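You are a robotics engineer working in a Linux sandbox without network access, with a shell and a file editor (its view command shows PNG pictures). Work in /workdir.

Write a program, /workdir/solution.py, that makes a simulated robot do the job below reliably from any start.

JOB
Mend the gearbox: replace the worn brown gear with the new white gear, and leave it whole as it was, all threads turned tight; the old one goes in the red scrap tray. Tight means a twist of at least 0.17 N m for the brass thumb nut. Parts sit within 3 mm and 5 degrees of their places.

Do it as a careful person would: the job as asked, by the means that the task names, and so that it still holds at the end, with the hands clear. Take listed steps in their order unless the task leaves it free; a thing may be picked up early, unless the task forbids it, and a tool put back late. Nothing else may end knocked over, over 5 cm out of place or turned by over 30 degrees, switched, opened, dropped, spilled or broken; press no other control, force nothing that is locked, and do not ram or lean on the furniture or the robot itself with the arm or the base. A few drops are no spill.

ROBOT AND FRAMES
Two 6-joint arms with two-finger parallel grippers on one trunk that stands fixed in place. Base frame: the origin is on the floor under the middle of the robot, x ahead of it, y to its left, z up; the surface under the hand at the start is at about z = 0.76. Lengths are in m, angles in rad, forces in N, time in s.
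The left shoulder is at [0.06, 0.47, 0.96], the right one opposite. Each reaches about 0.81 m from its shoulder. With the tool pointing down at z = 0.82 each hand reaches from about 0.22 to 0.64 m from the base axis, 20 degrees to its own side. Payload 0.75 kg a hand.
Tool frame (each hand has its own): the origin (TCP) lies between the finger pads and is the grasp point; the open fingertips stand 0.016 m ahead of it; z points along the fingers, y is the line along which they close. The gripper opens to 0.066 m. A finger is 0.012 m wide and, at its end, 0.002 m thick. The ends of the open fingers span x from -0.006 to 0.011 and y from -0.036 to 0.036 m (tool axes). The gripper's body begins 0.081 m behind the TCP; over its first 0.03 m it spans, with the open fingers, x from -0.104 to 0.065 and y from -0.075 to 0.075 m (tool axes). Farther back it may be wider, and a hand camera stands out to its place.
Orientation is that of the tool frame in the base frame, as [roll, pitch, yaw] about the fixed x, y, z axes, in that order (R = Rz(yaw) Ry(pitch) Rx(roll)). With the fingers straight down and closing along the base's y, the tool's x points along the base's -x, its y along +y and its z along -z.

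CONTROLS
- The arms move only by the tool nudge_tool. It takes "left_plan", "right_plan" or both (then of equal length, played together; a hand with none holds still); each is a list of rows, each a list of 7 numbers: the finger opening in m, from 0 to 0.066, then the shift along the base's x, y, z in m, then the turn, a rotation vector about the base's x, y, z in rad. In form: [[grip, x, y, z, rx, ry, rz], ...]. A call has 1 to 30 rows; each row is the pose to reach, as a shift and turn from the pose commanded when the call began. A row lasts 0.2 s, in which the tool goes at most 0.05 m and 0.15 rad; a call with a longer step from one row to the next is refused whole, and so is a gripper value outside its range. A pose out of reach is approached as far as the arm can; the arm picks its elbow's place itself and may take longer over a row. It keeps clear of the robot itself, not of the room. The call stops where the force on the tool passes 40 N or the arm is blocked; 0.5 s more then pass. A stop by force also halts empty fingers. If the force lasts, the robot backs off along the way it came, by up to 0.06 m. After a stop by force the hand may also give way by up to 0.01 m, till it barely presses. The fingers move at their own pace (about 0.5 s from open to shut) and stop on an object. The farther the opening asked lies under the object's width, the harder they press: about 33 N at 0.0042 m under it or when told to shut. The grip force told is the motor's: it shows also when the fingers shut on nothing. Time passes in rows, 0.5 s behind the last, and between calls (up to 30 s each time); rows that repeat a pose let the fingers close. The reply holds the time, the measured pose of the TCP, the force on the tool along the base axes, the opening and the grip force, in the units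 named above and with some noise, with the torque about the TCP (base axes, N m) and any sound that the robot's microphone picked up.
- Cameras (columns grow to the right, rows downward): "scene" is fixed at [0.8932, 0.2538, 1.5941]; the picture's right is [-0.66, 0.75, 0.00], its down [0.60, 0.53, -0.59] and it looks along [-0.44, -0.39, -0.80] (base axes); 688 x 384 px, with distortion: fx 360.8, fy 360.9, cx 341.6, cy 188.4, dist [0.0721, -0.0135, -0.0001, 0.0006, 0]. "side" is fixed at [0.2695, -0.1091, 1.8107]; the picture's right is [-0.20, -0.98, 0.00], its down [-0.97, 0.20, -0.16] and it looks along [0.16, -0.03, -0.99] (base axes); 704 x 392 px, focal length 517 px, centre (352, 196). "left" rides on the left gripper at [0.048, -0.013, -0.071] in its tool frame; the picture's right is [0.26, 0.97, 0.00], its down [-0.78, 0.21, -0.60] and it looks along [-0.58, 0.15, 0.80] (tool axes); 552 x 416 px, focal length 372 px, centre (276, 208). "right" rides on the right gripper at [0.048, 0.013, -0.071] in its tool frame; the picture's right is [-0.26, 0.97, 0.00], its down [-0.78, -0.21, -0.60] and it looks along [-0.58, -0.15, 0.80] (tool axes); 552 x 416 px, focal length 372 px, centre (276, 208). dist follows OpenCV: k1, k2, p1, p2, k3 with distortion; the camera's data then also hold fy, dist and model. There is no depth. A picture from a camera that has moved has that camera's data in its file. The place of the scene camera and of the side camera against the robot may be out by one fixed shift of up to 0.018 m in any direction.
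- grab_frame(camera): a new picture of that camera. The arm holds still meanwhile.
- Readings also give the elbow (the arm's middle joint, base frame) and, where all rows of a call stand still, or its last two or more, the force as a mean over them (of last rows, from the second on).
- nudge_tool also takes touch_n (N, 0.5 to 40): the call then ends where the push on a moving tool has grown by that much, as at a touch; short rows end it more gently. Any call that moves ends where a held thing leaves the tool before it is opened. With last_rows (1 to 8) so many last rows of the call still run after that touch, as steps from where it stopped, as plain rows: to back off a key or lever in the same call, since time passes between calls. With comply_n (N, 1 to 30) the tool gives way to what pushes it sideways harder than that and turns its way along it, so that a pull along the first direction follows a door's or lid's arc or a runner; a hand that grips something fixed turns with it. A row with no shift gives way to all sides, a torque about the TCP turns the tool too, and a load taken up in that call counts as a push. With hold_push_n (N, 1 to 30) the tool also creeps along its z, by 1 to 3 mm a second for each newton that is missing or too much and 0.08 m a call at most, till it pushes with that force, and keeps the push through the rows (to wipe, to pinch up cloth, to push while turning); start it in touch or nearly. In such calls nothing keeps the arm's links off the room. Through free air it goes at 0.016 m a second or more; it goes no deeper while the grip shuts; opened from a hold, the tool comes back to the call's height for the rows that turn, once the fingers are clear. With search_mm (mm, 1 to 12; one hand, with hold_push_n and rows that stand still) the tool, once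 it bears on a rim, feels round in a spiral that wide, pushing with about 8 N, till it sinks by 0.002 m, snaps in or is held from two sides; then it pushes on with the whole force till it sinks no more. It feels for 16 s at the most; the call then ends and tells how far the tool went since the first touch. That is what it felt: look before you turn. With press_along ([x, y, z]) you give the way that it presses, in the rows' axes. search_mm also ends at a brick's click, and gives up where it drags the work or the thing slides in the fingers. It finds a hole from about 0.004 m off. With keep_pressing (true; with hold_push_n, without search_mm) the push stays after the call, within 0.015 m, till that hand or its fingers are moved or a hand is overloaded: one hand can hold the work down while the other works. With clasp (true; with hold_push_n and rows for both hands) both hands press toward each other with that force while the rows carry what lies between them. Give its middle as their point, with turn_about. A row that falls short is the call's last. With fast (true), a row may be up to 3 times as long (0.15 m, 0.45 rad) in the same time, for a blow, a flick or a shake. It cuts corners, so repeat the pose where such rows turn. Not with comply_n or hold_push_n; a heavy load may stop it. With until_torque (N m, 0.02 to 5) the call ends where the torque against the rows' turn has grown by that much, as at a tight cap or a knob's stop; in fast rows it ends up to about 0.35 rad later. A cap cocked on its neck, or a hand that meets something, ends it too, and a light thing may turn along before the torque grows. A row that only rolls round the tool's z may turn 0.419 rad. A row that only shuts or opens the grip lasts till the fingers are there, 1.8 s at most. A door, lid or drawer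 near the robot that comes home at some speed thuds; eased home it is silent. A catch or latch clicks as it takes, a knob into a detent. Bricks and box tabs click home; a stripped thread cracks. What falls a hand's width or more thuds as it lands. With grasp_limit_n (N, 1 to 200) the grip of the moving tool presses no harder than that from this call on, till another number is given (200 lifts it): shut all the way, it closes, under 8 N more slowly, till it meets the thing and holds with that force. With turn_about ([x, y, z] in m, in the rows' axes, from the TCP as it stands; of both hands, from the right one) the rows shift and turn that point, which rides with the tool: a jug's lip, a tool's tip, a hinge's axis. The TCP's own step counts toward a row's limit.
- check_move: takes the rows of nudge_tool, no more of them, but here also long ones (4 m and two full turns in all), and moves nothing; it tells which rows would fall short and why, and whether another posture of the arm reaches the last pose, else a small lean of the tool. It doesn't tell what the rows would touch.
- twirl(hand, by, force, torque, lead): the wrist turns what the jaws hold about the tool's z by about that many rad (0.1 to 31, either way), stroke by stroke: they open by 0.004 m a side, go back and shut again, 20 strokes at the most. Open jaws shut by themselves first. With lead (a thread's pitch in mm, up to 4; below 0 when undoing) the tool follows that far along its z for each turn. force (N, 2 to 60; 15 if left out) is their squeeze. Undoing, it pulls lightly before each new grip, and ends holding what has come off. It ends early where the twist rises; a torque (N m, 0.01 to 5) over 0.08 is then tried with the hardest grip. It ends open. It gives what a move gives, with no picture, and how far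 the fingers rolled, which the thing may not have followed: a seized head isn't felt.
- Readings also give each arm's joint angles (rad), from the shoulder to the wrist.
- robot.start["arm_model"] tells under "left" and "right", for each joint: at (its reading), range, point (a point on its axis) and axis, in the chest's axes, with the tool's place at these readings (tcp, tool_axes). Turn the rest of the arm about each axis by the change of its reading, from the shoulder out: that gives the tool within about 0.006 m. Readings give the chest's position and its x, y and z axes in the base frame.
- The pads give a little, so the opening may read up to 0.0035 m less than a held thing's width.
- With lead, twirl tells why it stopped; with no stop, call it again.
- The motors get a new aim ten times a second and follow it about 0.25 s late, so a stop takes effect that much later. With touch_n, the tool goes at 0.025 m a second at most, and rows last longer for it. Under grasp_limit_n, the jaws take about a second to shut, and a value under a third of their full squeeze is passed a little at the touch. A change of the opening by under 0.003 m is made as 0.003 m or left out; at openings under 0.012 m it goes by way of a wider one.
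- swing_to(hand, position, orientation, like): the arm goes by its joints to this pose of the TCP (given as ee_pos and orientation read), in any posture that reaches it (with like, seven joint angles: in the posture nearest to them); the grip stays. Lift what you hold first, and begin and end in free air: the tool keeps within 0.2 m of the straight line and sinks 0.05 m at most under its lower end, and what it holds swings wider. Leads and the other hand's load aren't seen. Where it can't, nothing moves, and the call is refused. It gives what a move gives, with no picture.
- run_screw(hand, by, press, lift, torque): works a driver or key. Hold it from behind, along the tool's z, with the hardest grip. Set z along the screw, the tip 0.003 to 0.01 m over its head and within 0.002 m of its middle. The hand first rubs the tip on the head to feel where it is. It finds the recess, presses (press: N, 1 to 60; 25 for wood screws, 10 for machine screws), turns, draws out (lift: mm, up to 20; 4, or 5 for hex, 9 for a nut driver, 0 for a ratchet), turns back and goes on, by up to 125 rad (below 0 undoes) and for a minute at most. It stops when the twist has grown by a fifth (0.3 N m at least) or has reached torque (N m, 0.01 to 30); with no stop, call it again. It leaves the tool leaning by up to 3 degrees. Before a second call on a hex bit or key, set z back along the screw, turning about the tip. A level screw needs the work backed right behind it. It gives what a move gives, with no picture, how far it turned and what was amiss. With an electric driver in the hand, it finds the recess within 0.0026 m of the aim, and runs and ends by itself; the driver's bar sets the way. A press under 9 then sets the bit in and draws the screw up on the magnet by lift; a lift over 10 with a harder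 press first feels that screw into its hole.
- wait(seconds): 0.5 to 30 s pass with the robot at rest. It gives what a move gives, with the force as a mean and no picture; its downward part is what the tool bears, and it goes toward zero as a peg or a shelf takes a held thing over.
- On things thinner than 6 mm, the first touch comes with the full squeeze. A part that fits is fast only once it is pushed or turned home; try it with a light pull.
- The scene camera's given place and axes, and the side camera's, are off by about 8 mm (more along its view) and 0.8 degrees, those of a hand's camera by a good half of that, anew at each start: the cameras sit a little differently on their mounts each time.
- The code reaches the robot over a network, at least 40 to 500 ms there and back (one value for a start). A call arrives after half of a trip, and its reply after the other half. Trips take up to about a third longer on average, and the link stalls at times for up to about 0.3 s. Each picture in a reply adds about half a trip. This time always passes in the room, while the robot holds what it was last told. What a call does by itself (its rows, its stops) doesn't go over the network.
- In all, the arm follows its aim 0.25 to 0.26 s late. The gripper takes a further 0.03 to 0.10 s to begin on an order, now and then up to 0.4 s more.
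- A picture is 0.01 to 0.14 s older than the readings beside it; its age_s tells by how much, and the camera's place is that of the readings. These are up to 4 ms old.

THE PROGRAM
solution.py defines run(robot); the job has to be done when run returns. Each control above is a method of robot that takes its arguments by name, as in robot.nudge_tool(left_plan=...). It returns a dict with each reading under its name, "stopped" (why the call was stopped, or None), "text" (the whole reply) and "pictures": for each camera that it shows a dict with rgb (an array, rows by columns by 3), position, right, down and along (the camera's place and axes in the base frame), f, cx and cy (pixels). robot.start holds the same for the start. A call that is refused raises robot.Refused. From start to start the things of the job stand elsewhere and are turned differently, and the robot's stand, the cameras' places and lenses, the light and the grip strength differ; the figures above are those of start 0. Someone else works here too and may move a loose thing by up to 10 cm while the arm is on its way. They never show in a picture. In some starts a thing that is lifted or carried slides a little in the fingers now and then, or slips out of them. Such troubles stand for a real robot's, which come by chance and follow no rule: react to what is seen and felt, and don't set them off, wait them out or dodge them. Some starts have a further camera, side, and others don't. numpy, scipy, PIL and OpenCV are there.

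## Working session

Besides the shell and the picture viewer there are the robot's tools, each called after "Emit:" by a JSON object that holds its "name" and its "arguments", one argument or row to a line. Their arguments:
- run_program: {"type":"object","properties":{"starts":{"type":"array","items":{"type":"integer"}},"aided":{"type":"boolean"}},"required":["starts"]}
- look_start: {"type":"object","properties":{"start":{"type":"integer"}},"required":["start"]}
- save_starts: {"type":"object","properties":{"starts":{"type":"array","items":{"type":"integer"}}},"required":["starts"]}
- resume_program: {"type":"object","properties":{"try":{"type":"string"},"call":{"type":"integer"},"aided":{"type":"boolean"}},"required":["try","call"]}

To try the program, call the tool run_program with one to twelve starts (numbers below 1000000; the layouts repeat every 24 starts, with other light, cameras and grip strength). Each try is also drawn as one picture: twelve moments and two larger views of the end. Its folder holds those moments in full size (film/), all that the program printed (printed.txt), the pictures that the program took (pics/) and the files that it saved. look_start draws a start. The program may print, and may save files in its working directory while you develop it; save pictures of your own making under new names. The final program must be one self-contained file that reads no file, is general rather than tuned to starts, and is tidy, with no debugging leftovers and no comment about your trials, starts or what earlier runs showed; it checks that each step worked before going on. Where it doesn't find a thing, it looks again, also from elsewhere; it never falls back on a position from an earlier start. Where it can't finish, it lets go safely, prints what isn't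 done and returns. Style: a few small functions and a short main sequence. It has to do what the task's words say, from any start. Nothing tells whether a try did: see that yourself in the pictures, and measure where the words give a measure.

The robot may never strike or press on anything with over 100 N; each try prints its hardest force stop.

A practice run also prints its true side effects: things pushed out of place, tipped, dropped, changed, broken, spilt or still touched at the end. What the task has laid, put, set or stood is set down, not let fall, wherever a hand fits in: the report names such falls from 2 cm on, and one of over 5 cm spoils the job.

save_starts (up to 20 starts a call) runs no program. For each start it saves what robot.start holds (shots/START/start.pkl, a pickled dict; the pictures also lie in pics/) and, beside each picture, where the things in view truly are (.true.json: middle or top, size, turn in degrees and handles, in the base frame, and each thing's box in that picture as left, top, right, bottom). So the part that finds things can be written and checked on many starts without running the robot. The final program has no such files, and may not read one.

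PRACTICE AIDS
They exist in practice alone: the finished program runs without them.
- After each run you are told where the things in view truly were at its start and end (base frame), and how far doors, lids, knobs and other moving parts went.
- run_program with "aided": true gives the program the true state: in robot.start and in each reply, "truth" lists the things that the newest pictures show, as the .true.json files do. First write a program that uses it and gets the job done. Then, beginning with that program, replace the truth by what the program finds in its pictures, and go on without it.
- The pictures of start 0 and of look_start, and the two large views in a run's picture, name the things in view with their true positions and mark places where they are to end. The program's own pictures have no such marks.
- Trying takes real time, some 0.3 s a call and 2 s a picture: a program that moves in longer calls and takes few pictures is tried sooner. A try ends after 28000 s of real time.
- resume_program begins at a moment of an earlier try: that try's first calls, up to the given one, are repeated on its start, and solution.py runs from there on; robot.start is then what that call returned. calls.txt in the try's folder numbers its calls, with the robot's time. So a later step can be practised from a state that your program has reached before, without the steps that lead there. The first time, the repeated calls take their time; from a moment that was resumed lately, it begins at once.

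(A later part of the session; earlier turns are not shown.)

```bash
    places = [] if part.pose is None else around(at_height(part.pose, TABLE)[:3, 3], 0.1)
    places += sorted(((x, y, TABLE) for x in (0.33, 0.47) for y in np.arange(-0.64, 0.7, 0.16)),
                     key=lambda place: norm(place - apply(box.pose, (-0.2, -0.05, 0))))
    hand = None
    for place in places:
        hand = hand_over(hand, nearest(hands, place) if hands[0].radius(place) > 0.6 else hands[0])
        hand.opening = 0.066
        found = spot_part(hand.look_at(place, 0.25), box, part)
        if found is not None:
            found = spot_part(hand.look_at(found[:3, 3], 0.2 if part.shape is COVER else 0.15), box, part)
        if found is not None:
            part.pose = found
            return hand
    raise Unfinished(f"the {part.name} can't be found")


def hand_over(busy, hand):
    """Makes room for another hand."""
    if busy not in (None, hand):
        busy.rest()
    return hand
E
cat > src/e_job.py <<'E'


# ---------------------------------------------------------------- the job

class Job:
    """The steps of the repair. One hand does the work; the other only brings things within its reach."""

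    def __init__(self, robot):
        self.hands = [Hand(robot, "right"), Hand(robot, "left")]
        self.box = Gearbox()
        self.chart = self.tray = self.origin = None

    @property
    def hand(self):
        return self.hands[0]

    def prepare(self):
        """Finds the gearbox, gives the work to the nearer hand and charts the table."""
        for hand in self.hands:
            hand.swing(hand.facing((0.3, 0.52 * hand.sign, 1.03)))
            hand.mount = hand.find_fingers(hand.look())[0]
        finder = find_gearbox(self.hands, self.box)
        self.hands.sort(key=lambda hand: self.farthest_nut(hand, self.box.pose))
        calibrate(hand_over(finder, self.hand), self.box)
        self.origin = self.box.pose
        self.chart = survey(self.hand, self.box)
        self.tray = red_square(self.chart, self.chart.wood())
        if self.tray is None:
            self.tray = find_tray(self.hand, self.box, self.chart.wood(), apply(self.box.pose, (0.12, -0.15, -0.086)))

    # ------------------------------------------------------------ choosing places and grips

    def farthest_nut(self, hand, frame):
        return max(hand.radius(apply(frame, (nut.x, 0, 0))) for nut in self.box.nuts)

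    def effort(self, hand, target):
        """How awkward a pose of the tool is."""
        ridge = apply(inv(target), self.box.ridge())
        body = (ridge[:, 2] < -0.07) & (abs(ridge[:, 0] + 0.02) < 0.1) & (abs(ridge[:, 1]) < 0.09)
        x, y, z = untwist(inv(hand.facing(target[:3, 3])) @ target)[3:]
        return 40 * max(0, hand.stretch(target) - 0.545) + 0.15 * abs(z) + 0.5 * np.hypot(x, y) + 5 * body.any()

    def easiest(self, hand, targets):
        return min(targets, key=lambda target: self.effort(hand, target))

    def along_box(self):
        """The roll, on a fitted part, that sets the jaws across the gearbox."""
        seat = self.box.on_pin(self.box.knob, 0.05)
        return min((0, np.pi), key=lambda roll: abs(
            untwist(inv(self.hand.facing(seat[:3, 3])) @ seat @ self.box.cover.grasp(roll))[5]))

    def plate_cells(self, frame, margin):
        local = apply(inv(frame), self.chart.points)[..., :2] / MM
        return (abs(local - [62, 16]) < np.array([138, 60]) + margin / MM).all(-1)

    def free_spot(self, part, helper=None):
        """A bare place on the table where a part can be set down and picked up again."""
        points, hand = self.chart.points, self.hand
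        mask = self.chart.bare() & ~self.plate_cells(self.box.pose, 0.005)
        mask &= norm(points[..., :2] - self.tray[:2], axis=-1) > 0.07
        for other in self.box.parts:
            if other is not part and other.pose is not None and not other.fitted:
                mask &= norm(points[..., :2] - other.pose[:2, 3], axis=-1) > (0.07 if other.shape is COVER else 0.025)
        spare = self.chart.room(mask) - (0.07 if part.shape is COVER else 0.025)
        ridge = norm(points[..., None, :2] - self.box.ridge()[:, :2], axis=-1).min(-1)
        cost = (30 * np.maximum(0, 0.008 - spare) - 3 * np.minimum(spare, 0.03) + 5 * np.maximum(0, 0.15 - ridge)
                + 10 * np.maximum(0, abs(hand.radius(points) - 0.39) - 0.13) + 0.3 * ridge)
        if helper:
            cost += 4 * np.maximum(0, helper.radius(points) - 0.54)
        return points.reshape(-1, 3)[cost.argmin()]

    # ------------------------------------------------------------ moving the plate

    def working_place(self):
        """Where the plate can be slid so that the hand reaches both nuts from straight above."""
        room = self.chart.room(self.chart.bare() | self.plate_cells(self.box.pose, 0.016))
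        border = apply(self.box.pose, contour(oblong(-76, 200, -45, 76), 0, 10)[:, :3])

        def cost(way):
            tight = min(room[self.chart.cell(border[:, :2] + way * k / 3)].min() for k in (1, 2, 3))
            beyond = self.farthest_nut(self.hand, shift(*way) @ self.box.pose) - 0.527
            return 10 * max(0, beyond) + norm(way) + 50 * max(0, 0.012 - tight) - 2 * min(tight, 0.02)

        steps = np.arange(-0.15, 0.151, 0.01)
        return shift(*min((np.array([x, y]) for x in steps for y in steps), key=cost)) @ self.box.pose

    def draw_near(self):
        goal = self.working_place()
        if self.slide(goal):
            calibrate(self.hand, self.box)

    def put_back(self):
        self.slide(self.origin)
        if norm(gap(self.box.pose @ shift(0.062, 0.016), self.origin @ shift(0.062, 0.016))[:2]) > 0.04:
            raise Setback("the motor's plate is not back in its place")

    def slide(self, goal):
        """Slides the plate, by the screwed-down cover, and tells whether it had to."""
        hand, box = self.hand, self.box
        for k in range(5):
            self.inspect()
            spot = shift(0.03 * np.sign(apply(inv(box.pose), hand.shoulder)[0]))
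            way = gap(box.pose @ spot, goal @ spot)[:3] * [1, 1, 0]
            if norm(way) < 0.013:
                break
            grasps = [spot @ shift(z=box.cover.seat - 0.004) @ box.cover.grasp(self.along_box(), lean)
                      for lean in np.arange(-0.4, 0.41, 0.1)]
            grasp = min(grasps, key=lambda g: sum(self.effort(hand, at @ g) + 10 * hand.stretch(at @ g)
                                                  for at in (box.pose, goal)))
            self.close_in(box.cover, lambda view: self.sighted(view) @ grasp, box.pose @ grasp, 2.5 * MM, 3 * MM)
            hand.grip(0)
            box.pose = shift(*self.drag(way)) @ box.pose
            hand.grip(0.066)
            hand.line(shift(z=0.03) @ hand.tool)
        return k > 0

    def drag(self, way):
        """Pulls what the hand grips by a way, easing its weight, and gives how far it came."""
        hand, start = self.hand, self.hand.tool[:3, 3]
        sent, lift = np.zeros(3), np.array([0, 0, 0.014])
        for _ in range(20):
            left = (way + start - hand.tool[:3, 3]) * [1, 1, 0]
            if left @ way < 0.004 * norm(way):
                break
            step = left * min(0.8, 0.016 / norm(left)) + (0 if sent.any() else lift)
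            sent = sent + step
            if hand.send(ramp(STILL, np.r_[step, 0, 0, 0], 0.005) + [np.r_[step, 0, 0, 0]]):
                sent = hand.tool[:3, 3] - start
                break
        back = np.r_[hand.tool[:3, 3] - start - sent, 0, 0, 0]
        hand.send(ramp(STILL, back, 0.01) + [back])
        return (hand.tool[:3, 3] - start) * [1, 1, 0]

    # ------------------------------------------------------------ looking

    def inspect(self):
        """Makes sure where the gearbox is, from well above it."""
        hand, box = self.hand, self.box
        hand.opening = hand.opening if hand.part else 0.066
        view = hand.look_at(box.pose[:3, 3], 0.2)
        for found, share in (view.track(box.shape(), box.pose, UPRIGHT, 80), (None, None)):
            found, share = (found, share) if found is not None else spot_gearbox(view, box)
            if share > 0.58:
                box.pose = level(found)
                return
        find_gearbox([hand], box, [box.pose[:3, 3]])

    def sighted(self, view, unsure=None):
        if not sight(view, self.box, unsure):
            raise Setback("the gearbox is not where it was")
        return self.box.pose

    def check_hold(self, hand, view):
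        """Measures how the held part sits in the fingers, and screens it off in the picture."""
        slack = np.array([2 * MM] * 3 + [0.004, 0.004, 0.05])
        guess = hand.tool @ hand.hold
        found, share = view.fit(hand.part.shape, guess, slack, (4, 3, 2, 2))
        if share < 0.6:
            guesses = [hand.tool @ shift(z=0.012) @ turn(y=a) @ shift(z=-0.012) @ hand.hold for a in (0, -0.25, 0.25)]
            found, share = max((found, share + 0.1), view.match(hand.part.shape, guesses, 40), key=lambda fit: fit[1])
        if share > 0.5:
            hand.hold = inv(hand.tool) @ found
        local = inv(hand.mount) @ hand.hold
        view.blinds = view.blinds + [planes @ inv(local) - [0, 0, 0, 2.5 * MM] for planes in hand.part.shape.solids]

    # ------------------------------------------------------------ taking and laying down

    def close_in(self, part, measure, target, sideways, upward, hand=None):
        """Brings the open fingers around a part; measure(view) gives the pose wanted."""
        hand = hand or self.hand
        hand.opening = part.opening
        hand.travel(target @ shift(z=-0.05))
        target = measure(hand.look())
        hand.settle(target @ shift(z=-0.022))
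        return hand.servo(measure(hand.look()), lambda: measure(hand.look()), sideways, upward, again=True)

    def seize(self, hand, part, found):
        hand.grip(0)
        if abs(hand.width - part.width) > 3 * MM:
            raise Setback(f"the fingers missed the {part.name}")
        hand.part, hand.hold = part, inv(hand.tool) @ found
        hand.hold[1, 3] = 0
        self.check_hold(hand, hand.look())

    def let_go(self, hand):
        part, part.pose = hand.part, hand.tool @ hand.hold
        hand.part = None
        hand.grip(min(0.066, part.opening + (0 if part.fitted else 0.01)))
        return part

    def pick(self, hand, part, grasp, slack):
        def measure(view):
            found, share = view.track(part.shape, part.pose, slack, 50)
            if share < 0.45:
                raise Setback(f"the {part.name} is not where it was")
            part.pose = level(found) if slack is UPRIGHT else found
            return part.pose @ grasp

        self.close_in(part, measure, part.pose @ grasp, 1.8 * MM, 1.2 * MM, hand)
        self.seize(hand, part, part.pose)
        hand.line(shift(z=0.02) @ hand.tool)

    def set_down(self, hand, place):
        """Lowers the held part until it stands on something, and lets it go."""
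        target = self.easiest(hand, [shift(*place) @ turn(z=a) @ inv(hand.hold) for a in np.arange(36) * np.pi / 18])
        hand.travel(shift(z=0.028) @ target)
        self.check_hold(hand, hand.look())
        for _ in range(3):
            hand.go(shift(z=-0.016) @ target, step=0.004, touch_n=5)
            if (hand.tool @ hand.hold)[2, 3] < place[2] + (0.006 if hand is self.hand else 0.012):
                break
        else:
            raise Setback(f"something is in the {hand.part.name}'s way")
        part = self.let_go(hand)
        hand.line(hand.tool @ shift(z=-0.04))
        found, share = hand.look().track(part.shape, level(part.pose))
        part.pose = level(found if share > 0.45 else part.pose)

    def stage(self, part):
        """Finds a loose part and, where need be, stands it upright within the working hand's reach."""
        finder = find_part(self.hands, self.box, part)
        if tilt(part.pose) < 0.15 and self.hand.radius(part.pose[:3, 3]) < 0.535:
            hand_over(finder, self.hand)
            return
        options = []
        for hand in self.hands:
            spot = self.free_spot(part, None if hand is self.hand else hand)
            for lean in np.arange(-0.6, 0.61, 0.15):
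                end = min(self.effort(hand, shift(*spot) @ part.grasp(a, lean)) for a in np.arange(24) * np.pi / 12)
                options += [(end + abs(lean) + self.effort(hand, part.pose @ grasp), hand, grasp, spot)
                            for grasp in (part.grasp(a, lean) for a in np.arange(24) * np.pi / 12)]
        _, hand, grasp, spot = min(options, key=lambda option: option[0])
        self.pick(hand_over(finder, hand), part, grasp, FREE)
        self.set_down(hand, spot)
        hand_over(hand, self.hand)

    def fetch(self, part):
        """Gets a part into the working hand, from the gearbox or from the table."""
        if self.hand.part is part:
            return
        if part.fitted:
            self.unscrew(part) if part.shape is NUT else self.pull_off(part)
            return
        rolls = [self.along_box()] if part.shape is COVER else np.arange(24) * np.pi / 12
        grasp = min((part.grasp(a) for a in rolls), key=lambda g: self.effort(self.hand, part.pose @ g))
        self.pick(self.hand, part, grasp, UPRIGHT)

    # ------------------------------------------------------------ taking apart

    def pull_off(self, part):
        hand, box = self.hand, self.box
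        grasp = shift(part.x, 0, part.seat) @ part.grasp(self.along_box())
        self.inspect()
        self.close_in(part, lambda view: self.sighted(view) @ grasp, box.pose @ grasp, 1.2 * MM, 1.2 * MM)
        seat = box.on_pin(part, part.seat)
        self.seize(hand, part, seat)
        part.fitted = False
        clear = box.on_pin(part, 0.038)[2, 3]
        for _ in range(3):
            hand.line(shift(z=clear - seat[2, 3]) @ box.pose @ grasp)
            if (hand.tool @ hand.hold)[2, 3] > clear - 0.005:
                return
        raise Setback(f"the {part.name} doesn't come off")

    def over_nut(self, nut, roll):
        """Gives a function that measures a nut on its stud and tells the pose for gripping it."""
        def measure(view):
            self.sighted(view, nut)
            guess = self.box.on_pin(nut, nut.rise)
            found, share = view.track(NUT, guess, np.array([1 * MM, 1 * MM, 5 * MM, 0.003, 0.003, 0.003]), 15)
            if share < 0.4:
                raise Setback("the thumb nut is not on its stud")
            nut.rise = found[2, 3] - self.box.pose[2, 3]
            return self.hand.facing(apply(self.box.on_pin(nut, nut.rise), nut.grasp()[:3, 3])) @ turn(z=roll)
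        return measure

    def recentre(self, measure):
        hand = self.hand
        target = measure(hand.look())
        miss = gap(hand.tool, target)
        if norm(miss[:2]) > 2 * MM or abs(miss[2]) > 2.5 * MM:
            hand.servo(target, lambda: measure(hand.look()), 1.6 * MM, 2 * MM)
            hand.relax()

    def stroke(self, nut, angle, **options):
        """Grips, turns, opens and turns back."""
        rows = self.hand.rolling(angle)
        shut, opened = [STILL] + rows + rows[-1:], rows[::-1] + [STILL] * 2
        self.hand.opening = nut.opening
        return self.hand.send(shut + opened, [0] * len(shut) + [nut.opening] * len(opened), **options)

    def unscrew(self, nut):
        hand, box = self.hand, self.box
        nut.rise = 0.0
        measure = self.over_nut(nut, SWEEP / 2)
        self.inspect()
        target = hand.facing(apply(box.on_pin(nut, 0), nut.grasp()[:3, 3])) @ turn(z=SWEEP / 2)
        hand.swing(shift(z=0.07) @ target)
        self.close_in(nut, measure, target, 1.5 * MM, 1.5 * MM)
        hand.relax()
        for _ in range(16):
            before = nut.rise
            self.stroke(nut, -SWEEP)
            self.recentre(measure)
            if nut.rise > 4 * MM and nut.rise - before < 0.45 * MM and self.lift_nut(nut):
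                return
        raise Setback("the thumb nut doesn't come off")

    def lift_nut(self, nut):
        hand = self.hand
        self.seize(hand, nut, self.box.on_pin(nut, nut.rise))
        start = hand.tool
        hand.line(shift(z=0.008) @ start)
        if hand.tool[2, 3] < start[2, 3] + 0.004:
            hand.line(start)
            self.let_go(hand)
            hand.relax()
            return False
        nut.fitted = False
        hand.line(shift(z=0.025) @ start)
        return True

    def take_off(self, part):
        self.fetch(part)
        self.set_down(self.hand, self.free_spot(part))

    def scrap(self, part):
        hand = self.hand
        if hand.part is None:
            hand.opening = 0.066
            self.tray = find_tray(hand, self.box, self.chart.wood(), self.tray)
        self.fetch(part)
        self.set_down(hand, np.r_[self.tray[:2], TABLE + 0.004])
        hand.opening = 0.066
        self.tray = find_tray(hand, self.box, self.chart.wood(), self.tray)
        if norm(part.pose[:2, 3] - self.tray[:2]) > 0.04:
            raise Setback("the worn gear is not in the tray")

    # ------------------------------------------------------------ putting together

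    def over_pin(self, part, z):
        """The tool's pose that has the held part on its pin's axis, at a height in the gearbox."""
        frame, hold = self.box.on_pin(part, z), self.hand.hold
        if part.shape is not COVER:
            frame = frame @ turn(z=heading(frame @ part.grasp(self.along_box())) - heading(frame @ inv(hold)))
        return frame @ inv(hold)

    def height(self, part):
        return (inv(self.box.pose) @ self.hand.tool @ self.hand.hold)[2, 3]

    def thread_on(self, part):
        """Gets the held part's bore over the tip of its pin."""
        hand, hover = self.hand, part.tip + 3.5 * MM

        def measure():
            view = hand.look()
            self.check_hold(hand, view)
            if part.shape is not COVER:
                self.sighted(view)
            return self.over_pin(part, hover)

        hand.travel(self.over_pin(part, 0.05))
        if part.shape is NUT:
            hand.swing(self.over_pin(part, 0.05))
        for _ in range(3):
            hand.settle(shift(z=0.012) @ measure())
            hand.servo(measure(), measure, 0.6 * MM, 1.5 * MM, again=True)
            hand.line(self.over_pin(part, part.tip - 7 * MM), step=0.002)
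            if self.height(part) > part.tip - 3 * MM:
                hand.send([STILL] * 2, hold_push_n=5, search_mm=5)
            off = norm(gap(hand.tool, self.over_pin(part, 0))[:2])
            if self.height(part) < part.tip - 3 * MM and off < 3 * MM:
                return
            hand.line(self.over_pin(part, part.tip + 0.018))
        raise Setback(f"the {part.name} doesn't go on")

    def press_home(self, part):
        hand = self.hand
        for wiggle in (0, 0.06, -0.06, 0.12):
            hand.line(self.over_pin(part, part.seat - 3 * MM) @ turn(z=wiggle))
            if self.height(part) < part.seat + 1.3 * MM:
                return
            if part.shape is COVER:
                hand.send([STILL] * 2, hold_push_n=6, search_mm=3)
        raise Setback(f"the {part.name} doesn't go home")

    def confirm(self, part):
        """Lets go of a fitted part and looks whether it sits in its place."""
        hand, box = self.hand, self.box
        part.fitted = True
        if hand.part:
            self.let_go(hand)
        hand.relax()
        hand.line(shift(z=0.04) @ hand.tool)
        view = hand.look()
        seat = self.sighted(view, None if part.shape is COVER else part) @ shift(part.x, 0, part.seat)
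        guesses = [seat @ turn(z=a) for a in ((0, 0.07, 0.14) if part.shape is GEAR else (0,))]
        found, share = view.match(part.shape, guesses, 2, np.array([0.5 * MM, 0.5 * MM, 3 * MM, 0.003, 0.003, 0.05]))
        print("   CONFIRM", part.name, untwist(inv(seat) @ found)[:3] / MM, share)

    def screw_on(self, nut):
        hand, box = self.hand, self.box
        nut.rise, nut.fitted = self.height(nut), True
        rows = hand.rolling(SWEEP / 2 - hand.joints[5])
        hand.send(rows + rows[-1:], hold_push_n=4)
        self.let_go(hand)
        hand.relax()
        measure = self.over_nut(nut, -SWEEP / 2)
        for _ in range(24):
            rows = hand.rolling(-SWEEP / 2 - hand.joints[5])
            hand.send(rows + rows[-1:])
            self.recentre(measure)
            print("   RISE", nut.rise / MM)
            if nut.rise > 1.4 * MM:
                self.stroke(nut, SWEEP, hold_push_n=4)
                continue
            hand.grip(0)
            for _ in range(2):
                stop = hand.send(hand.rolling(SWEEP / 2, 0.1), until_torque=0.25)
                print("   TORQUE", hand.reading("torque"), hand.joints[5], stop)
                if stop:
                    break
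            hand.grip(nut.opening)
            if stop:
                return
        raise Setback("the thumb nut doesn't tighten")

    def put_on(self, part):
        if part.shape is COVER:
            self.hand.travel(self.box.on_pin(part, 0.01) @ part.grasp(self.along_box()) @ shift(z=-0.02))
            self.sighted(self.hand.look())
        self.fetch(part)
        self.thread_on(part)
        self.screw_on(part) if part.shape is NUT else self.press_home(part)
        self.confirm(part)

    def withdraw(self):
        for hand in self.hands:
            hand.rest()


SWEEP = 5.39


def steps(job):
    box = job.box
    off = [box.knob, *box.nuts, box.cover, box.collar]
    return ([(job.prepare,), (job.draw_near,), (job.stage, box.new)]
            + [(job.take_off, part) for part in off] + [(job.scrap, box.worn)]
            + [(job.put_on, part) for part in [box.new] + off[::-1]] + [(job.put_back,), (job.withdraw,)])


def run(robot):
    job = Job(robot)
    for step, *parts in steps(job):
        step(*parts)
E
cat > src/z_dev.py <<'E'


# ================= DEV WRAPPER =================
import pickle, time, traceback, sys, base64
np.set_printoptions(precision=2, suppress=True, linewidth=170)
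LOG = open('log.txt', 'w', buffering=1)
ST = dict(calls=0, pics=0, t=0.0, job=None, truth=None)
def log(*a): print('[%d p%d t%.0f]' % (ST['calls'], ST['pics'], ST['t']), *a, file=LOG)
_print = print
def print(*a, **k):
    if not k: log(*a)
    _print(*a, **k)
class Spy:
    def __init__(s, robot): s.robot = robot; s.start = robot.start; s.Refused = robot.Refused
    def __getattr__(s, name):
        def call(**kw):
            r = getattr(s.robot, name)(**kw); ST['calls'] += 1; ST['t'] = r.get('time', ST['t'])
            if name == 'grab_frame': ST['truth'] = r.get('truth')
            if r.get('stopped'): log('      STOP', r['stopped'][:150])
            snd = [l for l in r.get('text', '').split('\n') if 'sound' in l or 'heard' in l]
            if snd: log('      SOUND', snd)
            return r
        return call
def state(h):
    job = ST['job']; T = h.tool; inbox = job.box.pose is not None and norm(T[:2, 3] - job.box.pose[:2, 3]) < .075
    L = inv(job.box.pose) @ T if inbox else T
    return '%s %s %s z%s F%s w%.1f' % (h.side[0], 'G' if inbox else 'W', np.round(L[:3, 3] * 1000, 1), np.round(np.degrees(L[:2, 2]), 1), h.reading('force'), h.width * 1000)
def trace(cls, name, show):
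    f = getattr(cls, name)
    def g(s, *a, **k):
        r = f(s, *a, **k); m = show(s, r, *a, **k)
        if m: log(m)
        return r
    setattr(cls, name, g)
for n in ('line', 'settle'): trace(Hand, n, lambda s, r, T, *a, n=n, **k: '    %s miss %s %s' % (n, np.round(-gap(s.tool, T)[:3] * 1000, 1), state(s)))
trace(Hand, 'grip', lambda s, r, *a, **k: '    grip ' + state(s) + ' ff %.1f' % s.reading('finger_force'))
trace(Hand, 'send', lambda s, r, *a, **k: k and '    send %s %s M%s q6 %.2f' % (k, state(s), s.reading('torque'), s.joints[5]))
trace(Job, 'drag', lambda s, r, way: '    drag %s came %s %s' % (way * 1000, r * 1000, state(s.hand)))
trace(Job, 'check_hold', lambda s, r, h, v: '    hold %s tilt %s' % (h.hold[:3, 3] * 1000, np.degrees(h.hold[:2, 2])))
trace(Job, 'free_spot', lambda s, r, part, *a: '  spot %s %s' % (part.name, r * 1000))
trace(Job, 'working_place', lambda s, r: '  slide by %s -> %.3f' % (gap(s.box.pose, r)[:2] * 1000, s.farthest_nut(s.hand, r)))
_look = Hand.look
def look(s):
    v = _look(s); ST['pics'] += 1; v.number = ST['pics']; v.marks = []
    job = ST['job']
    pickle.dump(dict(rgb=cv2.imencode('.png', v.rgb)[1], f=v.focal, camera=v.camera, tool=s.tool, mount=s.mount, width=s.width, side=s.side, truth=ST['truth'],
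                     box=job.box.pose, fitted=[p.fitted for p in job.box.parts], part=s.part and s.part.name, hold=s.hold, call=ST['calls'], reply={k: x for k, x in s.reply.items() if k not in ('pictures', 'text', 'truth')}), open('v%03d.pkl' % v.number, 'wb'))
    return v
Hand.look = look
DEPTH = [0]
def shape_name(shape): return {id(globals()[k]): k for k in ('GEAR', 'COLLAR', 'NUT', 'KNOB', 'COVER')}.get(id(shape), 'box' if shape.posts else 'fingers')
def overlay(v, shape, P, share):
    if not hasattr(v, 'im'): v.im = cv2.resize(v.rgb[:, :, ::-1], None, fx=1.5, fy=1.5, interpolation=cv2.INTER_CUBIC); v.n = 0
    for u in v.edges(shape, inv(v.camera) @ P)[1]: cv2.circle(v.im, tuple((((u + .5) * 1.5 - .5) * 16).astype(int)), 12, (0, 255, 0) if share > .55 else (255, 0, 255), -1, cv2.LINE_AA, 4)
    v.n += 1; cv2.putText(v.im, '%s %.2f' % (shape_name(shape), share), (5, 610 - 22 * v.n), 0, .7, (0, 255, 255), 2); cv2.imwrite('o%03d.jpg' % v.number, v.im)
def outer(name):
    f = getattr(View, name)
    def g(s, shape, *a, **k):
        DEPTH[0] += 1
        try: r = f(s, shape, *a, **k)
        finally: DEPTH[0] -= 1
        if not DEPTH[0]:
            overlay(s, shape, *r); log('      %s %s %.2f at %s tilt %.1f yaw %.1f' % (name, shape_name(shape), r[1], np.round(r[0][:3, 3] * 1000, 1), np.degrees(tilt(r[0])), np.degrees(heading(r[0]))))
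        return r
    setattr(View, name, g)
for n in ('fit', 'match', 'track'): outer(n)
def chart_picture(job):
    c = job.chart
    with np.errstate(all='ignore'): im = np.nan_to_num(np.nanmedian(c.layers, 0)).clip(0, 255).astype(np.uint8)[:, :, ::-1].copy()
    for b in cv2.findContours(c.bare(), cv2.RETR_LIST, cv2.CHAIN_APPROX_NONE)[0]: im[b[:, 0, 1], b[:, 0, 0]] = (0, 255, 0)
    for P in [job.box.pose]: im[c.cell(apply(P, contour(PLATE, 0)[:, :3]))] = (255, 255, 0)
    for p in [p.pose[:3, 3] for p in job.box.parts if p.pose is not None and not p.fitted] + [job.tray]: cv2.circle(im, tuple(int(k) for k in c.cell(p)[::-1]), 4, (255, 0, 255), 1)
    cv2.imwrite('chart.png', im[::-1, ::-1])
def dump(job, k):
    hs = [(h.robot, h.reply) for h in job.hands]
    def plain(o): return {a: b for a, b in o.__dict__.items() if a not in ('robot', 'reply', 'shape', 'part')}
    pickle.dump(dict(step=k, calls=ST['calls'], hands=[dict(plain(h), part=h.part and job.box.parts.index(h.part)) for h in job.hands], parts=[plain(p) for p in job.box.parts], box=job.box.pose,
                     job={a: b for a, b in job.__dict__.items() if a not in ('hands', 'box', 'chart')}, chart=job.chart and job.chart.layers.astype(np.float16)), open('state%02d.pkl' % k, 'wb'))
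def restore(robot, d):
    robot.start = dict(robot.start, arm_model={h['side']: h['model'] for h in d['hands']})
    job = Job(robot); job.hands.sort(key=lambda h: h.side != d['hands'][0]['side'])
    for p, x in zip(job.box.parts, d['parts']): p.pose, p.fitted = x['pose'], x['fitted']
    for h, x in zip(job.hands, d['hands']): h.__dict__.update(x); h.part = None if x['part'] is None else job.box.parts[x['part']]
    job.box.pose = d['box']; job.__dict__.update(d['job'])
    if d['chart'] is not None: job.chart = Chart(); job.chart.layers = d['chart'].astype(np.float32)
    ST['calls'] = d['calls']
    return job
def run(robot):
    import warnings; warnings.simplefilter('ignore'); cv2.setNumThreads(1)
    robot = Spy(robot); t0 = time.time()
    job = restore(robot, RESUME) if RESUME else Job(robot); ST['job'] = job
    try:
        for k, (step, *parts) in enumerate(steps(job)):
            if k < (RESUME['step'] if RESUME else 0): continue
            if k >= LAST: break
            dump(job, k); log('STEP', k, step.__name__, *[p.name for p in parts], 'real %.0f cpu %.0f' % (time.time() - t0, time.process_time()))
            (job.attempt if hasattr(job, 'attempt') else lambda f, *a: f(*a))(step, *parts)
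            if job.chart: chart_picture(job)
            if k < 2: log('  offsets', np.degrees(job.hand.offsets), 'mount', job.hand.mount[:3, 3] * 1000, 'box', job.box.pose[:3, 3] * 1000, np.degrees(heading(job.box.pose)), 'tray', job.tray)
        print('DONE real %.0f' % (time.time() - t0))
    except Exception as e:
        log(traceback.format_exc()); print('FAILED in step', k, repr(e))
E
cat > build.py <<'E'
import sys,pickle,base64,zlib,glob,argparse
p=argparse.ArgumentParser(); p.add_argument('--final',action='store_true'); p.add_argument('--resume'); p.add_argument('--last',type=int,default=99); p.add_argument('--extra'); a=p.parse_args()
src=''.join(open(f).read() for f in sorted(glob.glob('src/[a-y]_*.py')))
open('core.py','w').write(src)
if not a.final:
    src+=open('src/z_dev.py').read()+f'\nLAST={a.last}\nRESUME=None\n'
    if a.resume:
        raw=open(a.resume,'rb').read(); print('resume at call',pickle.loads(raw)['calls'])
        src+='import zlib\nRESUME=pickle.loads(zlib.decompress(base64.b64decode(%r)))\n'%base64.b64encode(zlib.compress(raw))
    if a.extra: src+=open(a.extra).read()
open('solution.py','w').write(src)
E
python build.py && cat > /tmp/t1.py <<'E'
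import sys,pickle,json,time; sys.path.insert(0,'/workdir')
from core import *
np.set_printoptions(precision=3,suppress=True)
class R: pass
for s in range(40):
    r=R(); r.start=pickle.load(open(f'/workdir/shots/{s}/start.pkl','rb'))
    for side in ('left','right'):
        h=Hand(r,side); pic=r.start['pictures'][side]
        v=View(pic,h.tool@h.mount,[p@h.mount for p in finger_solids(h.width)])
        X,m=h.find_fingers(v); t=time.time()
        box=Gearbox(); pa=blue_patch(v); G,sh=spot_gearbox(v,box)
        th=json.load(open(f'/workdir/shots/{s}/pics/000_{side}.true.json'))['things']; c=[t for t in th if t['name']=='gearbox cover']
        print(s,side[0],'fing',m and len(m[0]),(X[:3,3]*1000).round(1),'| patch',pa and (pa[0][:2],round(pa[1],2),round(pa[2],2)),'|',G is not None and (G[:3,3],round(np.degrees(heading(G)))),round(sh,2),c and (c[0]['centre'],c[0]['yaw'],c[0]['box']),round(time.time()-t,1))
E
python /tmp/t1.py | sed 's/array//g; s/np.float64//g'
```

```text
Traceback (most recent call last):
  File "/tmp/t1.py", line 13, in <module>
    print(s,side[0],'fing',m and len(m[0]),(X[:3,3]*1000).round(1),'| patch',pa and (pa[0][:2],round(pa[1],2),round(pa[2],2)),'|',G is not None and (G[:3,3],round(np.degrees(heading(G)))),round(sh,2),c and (c[0]['centre'],c[0]['yaw'],c[0]['box']),round(time.time()-t,1))
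                                                                                                                                                                                                                                          ~~~~^^^^^^^
KeyError: 'box'
```

```bash
cd /workdir && sed -i "s/c\[0\]\['box'\]/c[0].get('box')/" /tmp/t1.py && python /tmp/t1.py | sed 's/array//g; s/np.float64//g' | cut -c1-200
```

```text
0 l fing 70 [ 48.1  -9.7 -68.6] | patch None | False 0.0 ([0.515, -0.123, 0.831], -80.0, None) 0.0
0 r fing 87 [ 44.   14.9 -68.7] | patch (([ 0.526, -0.221]), (0.08), (0.2)) | (([ 0.52 , -0.17 ,  0.853]), -83) 0.68 ([0.515, -0.123, 0.831], -80.0, [490, 67, 552, 95]) 0.4
1 l fing 82 [ 51.6 -11.8 -67.6] | patch None | False 0.0 ([0.466, 0.09, 0.831], -79.0, [0, 85, 154, 169]) 0.0
1 r fing 56 [ 45.7   7.1 -71. ] | patch (([ 0.478, -0.07 ]), (0.06), (0.07)) | (([ 0.497, -0.03 ,  0.811]), -165) 0.72 ([0.466, 0.09, 0.831], -79.0, [535, 86, 552, 95]) 0.4
2 l fing 83 [ 48.1 -13.6 -66.7] | patch None | False 0.0 ([0.487, -0.147, 0.831], -102.0, [97, 200, 122, 263]) 0.0
2 r fing 79 [ 46.9  15.7 -69.4] | patch (([ 0.463, -0.333]), (0.02), (0.08)) | (([ 0.42 , -0.32 ,  0.849]), 0) 0.29 ([0.487, -0.147, 0.831], -102.0, [535, 0, 552, 48]) 0.4
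3 l fing 86 [ 46.2 -10.4 -68. ] | patch (([ 0.437, -0.051]), (0.03), (0.11)) | (([ 0.496, -0.093,  0.873]), 97) 0.52 ([0.479, -0.059, 0.831], -85.0, None) 0.4
3 r fing 67 [ 47.8  13.9 -69.1] | patch (([ 0.502, -0.189]), (0.09), (0.12)) | (([ 0.523, -0.21 ,  0.815]), 178) 0.34 ([0.479, -0.059, 0.831], -85.0, [519, 106, 552, 118]) 0.5
4 l fing 75 [ 49.5 -14.4 -70.2] | patch (([0.439, 0.198]), (0.04), (0.1)) | (([0.47 , 0.175, 0.841]), 94) 0.5 ([0.46, 0.153, 0.831], -87.0, [155, 138, 240, 199]) 0.5
4 r fing 93 [ 51.3  10.4 -73.7] | patch (([0.469, 0.016]), (0.06), (0.11)) | (([0.465, 0.057, 0.874]), -88) 0.44 ([0.46, 0.153, 0.831], -87.0, [438, 190, 457, 225]) 0.5
5 l fing 89 [ 49.5  -9.7 -71.6] | patch None | False 0.0 ([0.484, -0.069, 0.831], -100.0, [79, 184, 170, 257]) 0.0
5 r fing 88 [ 53.3   8.3 -71.9] | patch (([ 0.458, -0.169]), (0.08), (0.16)) | (([ 0.489, -0.071,  0.841]), -102) 0.94 ([0.484, -0.069, 0.831], -100.0, [372, 139, 434, 198]) 0.5
6 l fing 87 [ 47.  -15.4 -68.9] | patch (([ 0.463, -0.019]), (0.12), (0.15)) | (([ 0.496, -0.121,  0.843]), 97) 0.84 ([0.459, -0.029, 0.831], -81.0, [0, 83, 134, 113]) 0.4
6 r fing 90 [ 49.6  12.6 -72.3] | patch (([ 0.459, -0.102]), (0.08), (0.25)) | (([ 0.456, -0.042,  0.835]), -79) 0.91 ([0.459, -0.029, 0.831], -81.0, [379, 76, 511, 179]) 0.5
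7 l fing 56 [ 52.   -4.8 -68.4] | patch (([0.45, 0.06]), (0.11), (0.26)) | (([0.457, 0.118, 0.846]), -94) 0.93 ([0.491, 0.145, 0.831], -93.0, [98, 104, 209, 183]) 0.4
7 r fing 75 [ 48.5  16.1 -70.3] | patch (([ 0.497, -0.041]), (0.05), (0.11)) | (([ 0.528, -0.133,  0.868]), 84) 0.34 ([0.491, 0.145, 0.831], -93.0, [538, 123, 552, 127]) 0.4
8 l fing 60 [ 54.3 -11.8 -67.4] | patch None | False 0.0 ([0.488, -0.141, 0.831], -85.0, None) 0.0
8 r fing 90 [ 44.8   9.  -71.4] | patch (([ 0.47 , -0.224]), (0.06), (0.22)) | (([ 0.482, -0.15 ,  0.839]), -86) 0.58 ([0.488, -0.141, 0.831], -85.0, [464, 26, 552, 83]) 0.4
9 l fing 76 [ 47.5 -11.5 -64.9] | patch (([ 0.44, -0.02]), (0.05), (0.07)) | (([ 0.465, -0.059,  0.849]), 98) 0.6 ([0.469, -0.064, 0.831], -85.0, [103, 172, 187, 245]) 0.5
9 r fing 62 [ 48.2  10.7 -70.2] | patch (([ 0.455, -0.12 ]), (0.07), (0.25)) | (([ 0.456, -0.063,  0.855]), -82) 0.92 ([0.469, -0.064, 0.831], -85.0, [451, 51, 552, 114]) 0.4
10 l fing 63 [ 44.4  -7.9 -74.7] | patch None | False 0.0 ([0.464, -0.137, 0.831], -85.0, [98, 164, 120, 214]) 0.0
10 r fing 92 [ 49.8  11.8 -74. ] | patch (([ 0.451, -0.174]), (0.06), (0.25)) | (([ 0.463, -0.121,  0.852]), -87) 0.95 ([0.464, -0.137, 0.831], -85.0, [440, 51, 552, 112]) 0.5
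11 l fing None [ 48.5 -12.5 -70.9] | patch (([ 0.456, -0.082]), (0.03), (0.1)) | (([ 0.511, -0.134,  0.87 ]), 95) 0.52 ([0.476, -0.084, 0.831], -87.0, [0, 110, 24, 117]) 0.3
11 r fing None [ 48.5  12.5 -70.9] | patch (([ 0.476, -0.136]), (0.07), (0.27)) | (([ 0.517, -0.137,  0.838]), -171) 0.43 ([0.476, -0.084, 0.831], -87.0, [434, 77, 552, 163]) 0.5
12 l fing 68 [ 43.9 -14.1 -69.9] | patch None | False 0.0 ([0.455, -0.161, 0.831], -89.0, None) 0.0
12 r fing 80 [ 52.2   9.4 -67.1] | patch (([ 0.455, -0.269]), (0.07), (0.13)) | (([ 0.529, -0.262,  0.861]), -178) 0.46 ([0.455, -0.161, 0.831], -89.0, None) 0.4
13 l fing 91 [ 46.  -15.4 -72.5] | patch None | False 0.0 ([0.485, -0.072, 0.831], -91.0, [114, 174, 183, 239]) 0.0
13 r fing 65 [ 51.1  12.  -77.5] | patch (([ 0.467, -0.175]), (0.06), (0.14)) | (([ 0.477, -0.183,  0.832]), 90) 0.34 ([0.485, -0.072, 0.831], -91.0, [387, 145, 432, 203]) 0.5
14 l fing 92 [ 51.9 -16.3 -73.7] | patch None | False 0.0 ([0.5, -0.156, 0.831], -90.0, None) 0.0
14 r fing 69 [ 44.   13.4 -73. ] | patch (([ 0.473, -0.183]), (0.03), (0.11)) | (([ 0.492, -0.142,  0.864]), -93) 0.57 ([0.5, -0.156, 0.831], -90.0, None) 0.4
15 l fing 88 [ 51.5 -11.8 -70.9] | patch None | False 0.0 ([0.538, -0.143, 0.831], -100.0, [95, 210, 116, 261]) 0.0
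15 r fing 93 [ 49.   10.8 -73.6] | patch (([ 0.515, -0.241]), (0.08), (0.12)) | (([ 0.538, -0.15 ,  0.836]), -99) 0.9 ([0.538, -0.143, 0.831], -100.0, [382, 151, 443, 215]) 0.5
16 l fing 85 [ 50.1 -17.  -69.6] | patch (([ 0.492, -0.021]), (0.06), (0.06)) | (([ 0.513, -0.068,  0.842]), 96) 0.51 ([0.49, -0.104, 0.831], -88.0, [120, 196, 185, 261]) 0.4
16 r fing 90 [ 45.8  19.4 -72.6] | patch (([ 0.469, -0.221]), (0.08), (0.13)) | (([ 0.496, -0.25 ,  0.798]), 180) 0.34 ([0.49, -0.104, 0.831], -88.0, [376, 149, 395, 200]) 0.4
17 l fing 91 [ 49.7 -15.  -73.1] | patch None | False 0.0 ([0.484, -0.139, 0.831], -97.0, None) 0.0
17 r fing 45 [ 52.   15.  -68.8] | patch (([ 0.448, -0.255]), (0.11), (0.26)) | (([ 0.518, -0.231,  0.855]), -164) 0.49 ([0.484, -0.139, 0.831], -97.0, [404, 106, 517, 144]) 0.4
18 l fing 60 [ 48.6 -18.4 -66.9] | patch None | False 0.0 ([0.515, -0.089, 0.831], -88.0, None) 0.0
18 r fing 65 [ 53.    6.8 -70.4] | patch (([ 0.524, -0.203]), (0.09), (0.19)) | (([ 0.521, -0.107,  0.842]), -88) 0.85 ([0.515, -0.089, 0.831], -88.0, [371, 165, 467, 232]) 0.5
19 l fing 88 [ 43.5 -15.8 -69.5] | patch (([0.527, 0.176]), (0.12), (0.16)) | (([0.505, 0.181, 0.853]), -89) 0.92 ([0.493, 0.161, 0.831], -90.0, [146, 160, 249, 229]) 0.5
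19 r fing 87 [ 45.9  11.3 -70.7] | patch None | False 0.0 ([0.493, 0.161, 0.831], -90.0, None) 0.0
20 l fing 77 [ 47.7 -15.6 -67.9] | patch (([ 0.441, -0.065]), (0.04), (0.11)) | (([ 0.481, -0.146,  0.861]), 82) 0.62 ([0.477, -0.065, 0.831], -98.0, [0, 86, 80, 123]) 0.3
20 r fing 60 [ 47.1   8.2 -73.5] | patch (([ 0.489, -0.148]), (0.12), (0.19)) | (([ 0.478, -0.091,  0.857]), -99) 0.57 ([0.477, -0.065, 0.831], -98.0, [505, 72, 552, 97]) 0.4
21 l fing 84 [ 47.8  -9.6 -67.9] | patch (([ 0.488, -0.018]), (0.03), (0.11)) | (([ 0.461, -0.08 ,  0.852]), 1) 0.34 ([0.469, -0.056, 0.831], -84.0, [87, 156, 133, 222]) 0.4
21 r fing 70 [ 54.5  12.3 -66.8] | patch (([ 0.464, -0.125]), (0.05), (0.23)) | (([ 0.471, -0.064,  0.869]), -86) 0.67 ([0.469, -0.056, 0.831], -84.0, [443, 84, 552, 157]) 0.4
22 l fing 100 [ 49.3 -12.8 -77.9] | patch (([0.452, 0.071]), (0.11), (0.14)) | (([0.438, 0.098, 0.848]), -85) 0.47 ([0.455, 0.08, 0.831], -83.0, [0, 34, 146, 102]) 0.4
22 r fing 90 [ 50.7  13.9 -72.1] | patch (([ 0.474, -0.069]), (0.08), (0.16)) | (([ 0.473, -0.074,  0.81 ]), 98) 0.33 ([0.455, 0.08, 0.831], -83.0, [375, 155, 423, 217]) 0.5
23 l fing 83 [ 46.3 -15.4 -67. ] | patch (([ 0.458, -0.018]), (0.04), (0.07)) | (([ 0.474, -0.063,  0.847]), 78) 0.5 ([0.479, -0.065, 0.831], -98.0, [104, 185, 186, 264]) 0.4
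23 r fing 83 [ 48.6   7.4 -66.7] | patch (([ 0.451, -0.129]), (0.07), (0.21)) | (([ 0.485, -0.165,  0.849]), 84) 0.49 ([0.479, -0.065, 0.831], -98.0, [472, 51, 552, 112]) 0.4
24 l fing 51 [ 45.6 -11.6 -64.7] | patch None | False 0.0 ([0.515, -0.123, 0.831], -80.0, [74, 205, 142, 271]) 0.0
24 r fing 60 [ 47.1   4.3 -73.5] | patch (([ 0.532, -0.235]), (0.08), (0.17)) | (([ 0.519, -0.134,  0.849]), -83) 0.87 ([0.515, -0.123, 0.831], -80.0, [373, 156, 482, 239]) 0.4
25 l fing 99 [ 49.4 -13.9 -75.9] | patch (([0.473, 0.075]), (0.11), (0.18)) | (([0.46 , 0.089, 0.84 ]), -77) 0.89 ([0.466, 0.09, 0.831], -79.0, [7, 68, 188, 153]) 0.5
25 r fing None [ 48.5  12.5 -70.9] | patch (([0.456, 0.022]), (0.08), (0.25)) | (([0.51 , 0.035, 0.823]), -166) 0.41 ([0.466, 0.09, 0.831], -79.0, [424, 47, 552, 178]) 0.4
26 l fing 90 [ 53.8  -6.1 -72.5] | patch None | False 0.0 ([0.487, -0.147, 0.831], -102.0, [65, 194, 132, 265]) 0.0
26 r fing 84 [ 50.7  14.2 -68.7] | patch (([ 0.465, -0.263]), (0.11), (0.15)) | (([ 0.511, -0.25 ,  0.848]), 174) 0.32 ([0.487, -0.147, 0.831], -102.0, [508, 15, 552, 99]) 0.4
27 l fing 68 [ 53.2 -13.5 -71.9] | patch (([ 0.443, -0.061]), (0.03), (0.14)) | (([ 0.517, -0.157,  0.874]), 98) 0.87 ([0.479, -0.059, 0.831], -85.0, [0, 115, 107, 143]) 0.3
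27 r fing 55 [ 50.3  14.1 -68.9] | patch (([ 0.503, -0.199]), (0.07), (0.11)) | (([ 0.507, -0.159,  0.87 ]), -86) 0.42 ([0.479, -0.059, 0.831], -85.0, [452, 103, 552, 142]) 0.4
28 l fing 86 [ 47.1 -12.8 -68.7] | patch (([0.47 , 0.139]), (0.11), (0.21)) | (([0.46 , 0.164, 0.844]), -86) 0.94 ([0.46, 0.153, 0.831], -87.0, [50, 67, 218, 173]) 0.5
28 r fing 95 [ 49.7  13.  -76. ] | patch (([0.488, 0.007]), (0.1), (0.1)) | (([0.445, 0.049, 0.839]), -88) 0.41 ([0.46, 0.153, 0.831], -87.0, None) 0.4
29 l fing 67 [ 53.3 -17.4 -71.2] | patch (([ 0.455, -0.098]), (0.04), (0.08)) | (([ 0.494, -0.145,  0.869]), 80) 0.68 ([0.484, -0.069, 0.831], -100.0, [0, 98, 89, 148]) 0.3
29 r fing 89 [ 47.3  12.8 -71.8] | patch (([ 0.444, -0.141]), (0.11), (0.27)) | (([ 0.45 , -0.208,  0.819]), 104) 0.31 ([0.484, -0.069, 0.831], -100.0, [458, 94, 552, 104]) 0.5
30 l fing 63 [ 49.7 -10.3 -68.1] | patch (([0.464, 0.02 ]), (0.06), (0.12)) | (([ 0.456, -0.027,  0.845]), 98) 0.62 ([0.459, -0.029, 0.831], -81.0, [108, 142, 182, 208]) 0.5
30 r fing 90 [ 48.9  13.9 -73.9] | patch (([ 0.451, -0.107]), (0.07), (0.24)) | (([ 0.454, -0.041,  0.837]), -80) 0.9 ([0.459, -0.029, 0.831], -81.0, [423, 27, 552, 111]) 0.5
31 l fing 91 [ 43.4  -8.7 -70.9] | patch (([0.468, 0.092]), (0.11), (0.19)) | (([0.464, 0.123, 0.844]), -92) 0.85 ([0.491, 0.145, 0.831], -93.0, [46, 68, 195, 171]) 0.4
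31 r fing 87 [ 47.9  15.9 -68.9] | patch (([0.492, 0.005]), (0.09), (0.14)) | (([0.491, 0.031, 0.851]), -96) 0.34 ([0.491, 0.145, 0.831], -93.0, [420, 205, 440, 263]) 0.4
32 l fing 90 [ 47.2  -5.9 -71.9] | patch None | False 0.0 ([0.488, -0.141, 0.831], -85.0, [58, 164, 109, 233]) 0.0
32 r fing 70 [ 51.3   8.2 -72.1] | patch (([ 0.485, -0.214]), (0.08), (0.25)) | (([ 0.492, -0.157,  0.833]), -86) 0.84 ([0.488, -0.141, 0.831], -85.0, [366, 101, 480, 183]) 0.4
33 l fing 86 [ 49.2  -6.3 -68.9] | patch (([ 0.434, -0.034]), (0.04), (0.07)) | (([ 0.466, -0.068,  0.845]), 98) 0.55 ([0.469, -0.064, 0.831], -85.0, [70, 169, 192, 243]) 0.4
33 r fing 69 [ 44.3  14.1 -70.7] | patch (([ 0.453, -0.126]), (0.07), (0.25)) | (([ 0.497, -0.112,  0.836]), -172) 0.4 ([0.469, -0.064, 0.831], -85.0, [444, 51, 552, 95]) 0.4
34 l fing 80 [ 46.8 -12.4 -68.1] | patch None | False 0.0 ([0.464, -0.137, 0.831], -85.0, None) 0.0
34 r fing 90 [ 49.4   9.6 -72.7] | patch (([ 0.466, -0.243]), (0.05), (0.12)) | (([ 0.516, -0.231,  0.853]), -177) 0.41 ([0.464, -0.137, 0.831], -85.0, None) 0.3
35 l fing 84 [ 47.7 -14.  -68.4] | patch (([ 0.499, -0.039]), (0.04), (0.12)) | (([ 0.478, -0.092,  0.855]), 94) 0.65 ([0.476, -0.084, 0.831], -87.0, [99, 187, 154, 257]) 0.4
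35 r fing 57 [ 45.9   8.5 -68.7] | patch (([ 0.482, -0.138]), (0.08), (0.26)) | (([ 0.478, -0.084,  0.855]), -89) 0.86 ([0.476, -0.084, 0.831], -87.0, [406, 78, 552, 178]) 0.3
36 l fing 84 [ 43.5 -15.9 -69.6] | patch (([ 0.504, -0.1  ]), (0.02), (0.07)) | (([ 0.566, -0.142,  0.874]), 83) 0.44 ([0.455, -0.161, 0.831], -89.0, None) 0.3
36 r fing 79 [ 49.8  14.  -65.6] | patch (([ 0.446, -0.218]), (0.06), (0.24)) | (([ 0.456, -0.156,  0.853]), -89) 0.87 ([0.455, -0.161, 0.831], -89.0, [442, 40, 552, 128]) 0.4
37 l fing 86 [ 51.5 -13.9 -71.8] | patch (([ 0.462, -0.021]), (0.04), (0.07)) | (([ 0.492, -0.054,  0.841]), 94) 0.51 ([0.485, -0.072, 0.831], -91.0, [108, 194, 195, 263]) 0.4
37 r fing 78 [ 49.3  16.2 -64.7] | patch (([ 0.461, -0.07 ]), (0.03), (0.1)) | (([ 0.473, -0.072,  0.872]), -91) 0.91 ([0.485, -0.072, 0.831], -91.0, [463, 107, 552, 139]) 0.3
38 l fing 68 [ 52.5 -17.6 -73.1] | patch None | False 0.0 ([0.5, -0.156, 0.831], -90.0, None) 0.0
38 r fing 86 [ 46.4  12.1 -68.4] | patch (([ 0.471, -0.222]), (0.08), (0.2)) | (([ 0.482, -0.145,  0.842]), -91) 0.91 ([0.5, -0.156, 0.831], -90.0, [341, 138, 434, 199]) 0.5
39 l fing 87 [ 49.  -10.4 -69.2] | patch None | False 0.0 ([0.538, -0.143, 0.831], -100.0, [68, 222, 142, 291]) 0.0
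39 r fing 50 [ 47.5  15.  -67.8] | patch (([ 0.535, -0.217]), (0.12), (0.24)) | (([ 0.53 , -0.149,  0.847]), -98) 0.96 ([0.538, -0.143, 0.831], -100.0, [463, 82, 552, 115]) 0.3
```

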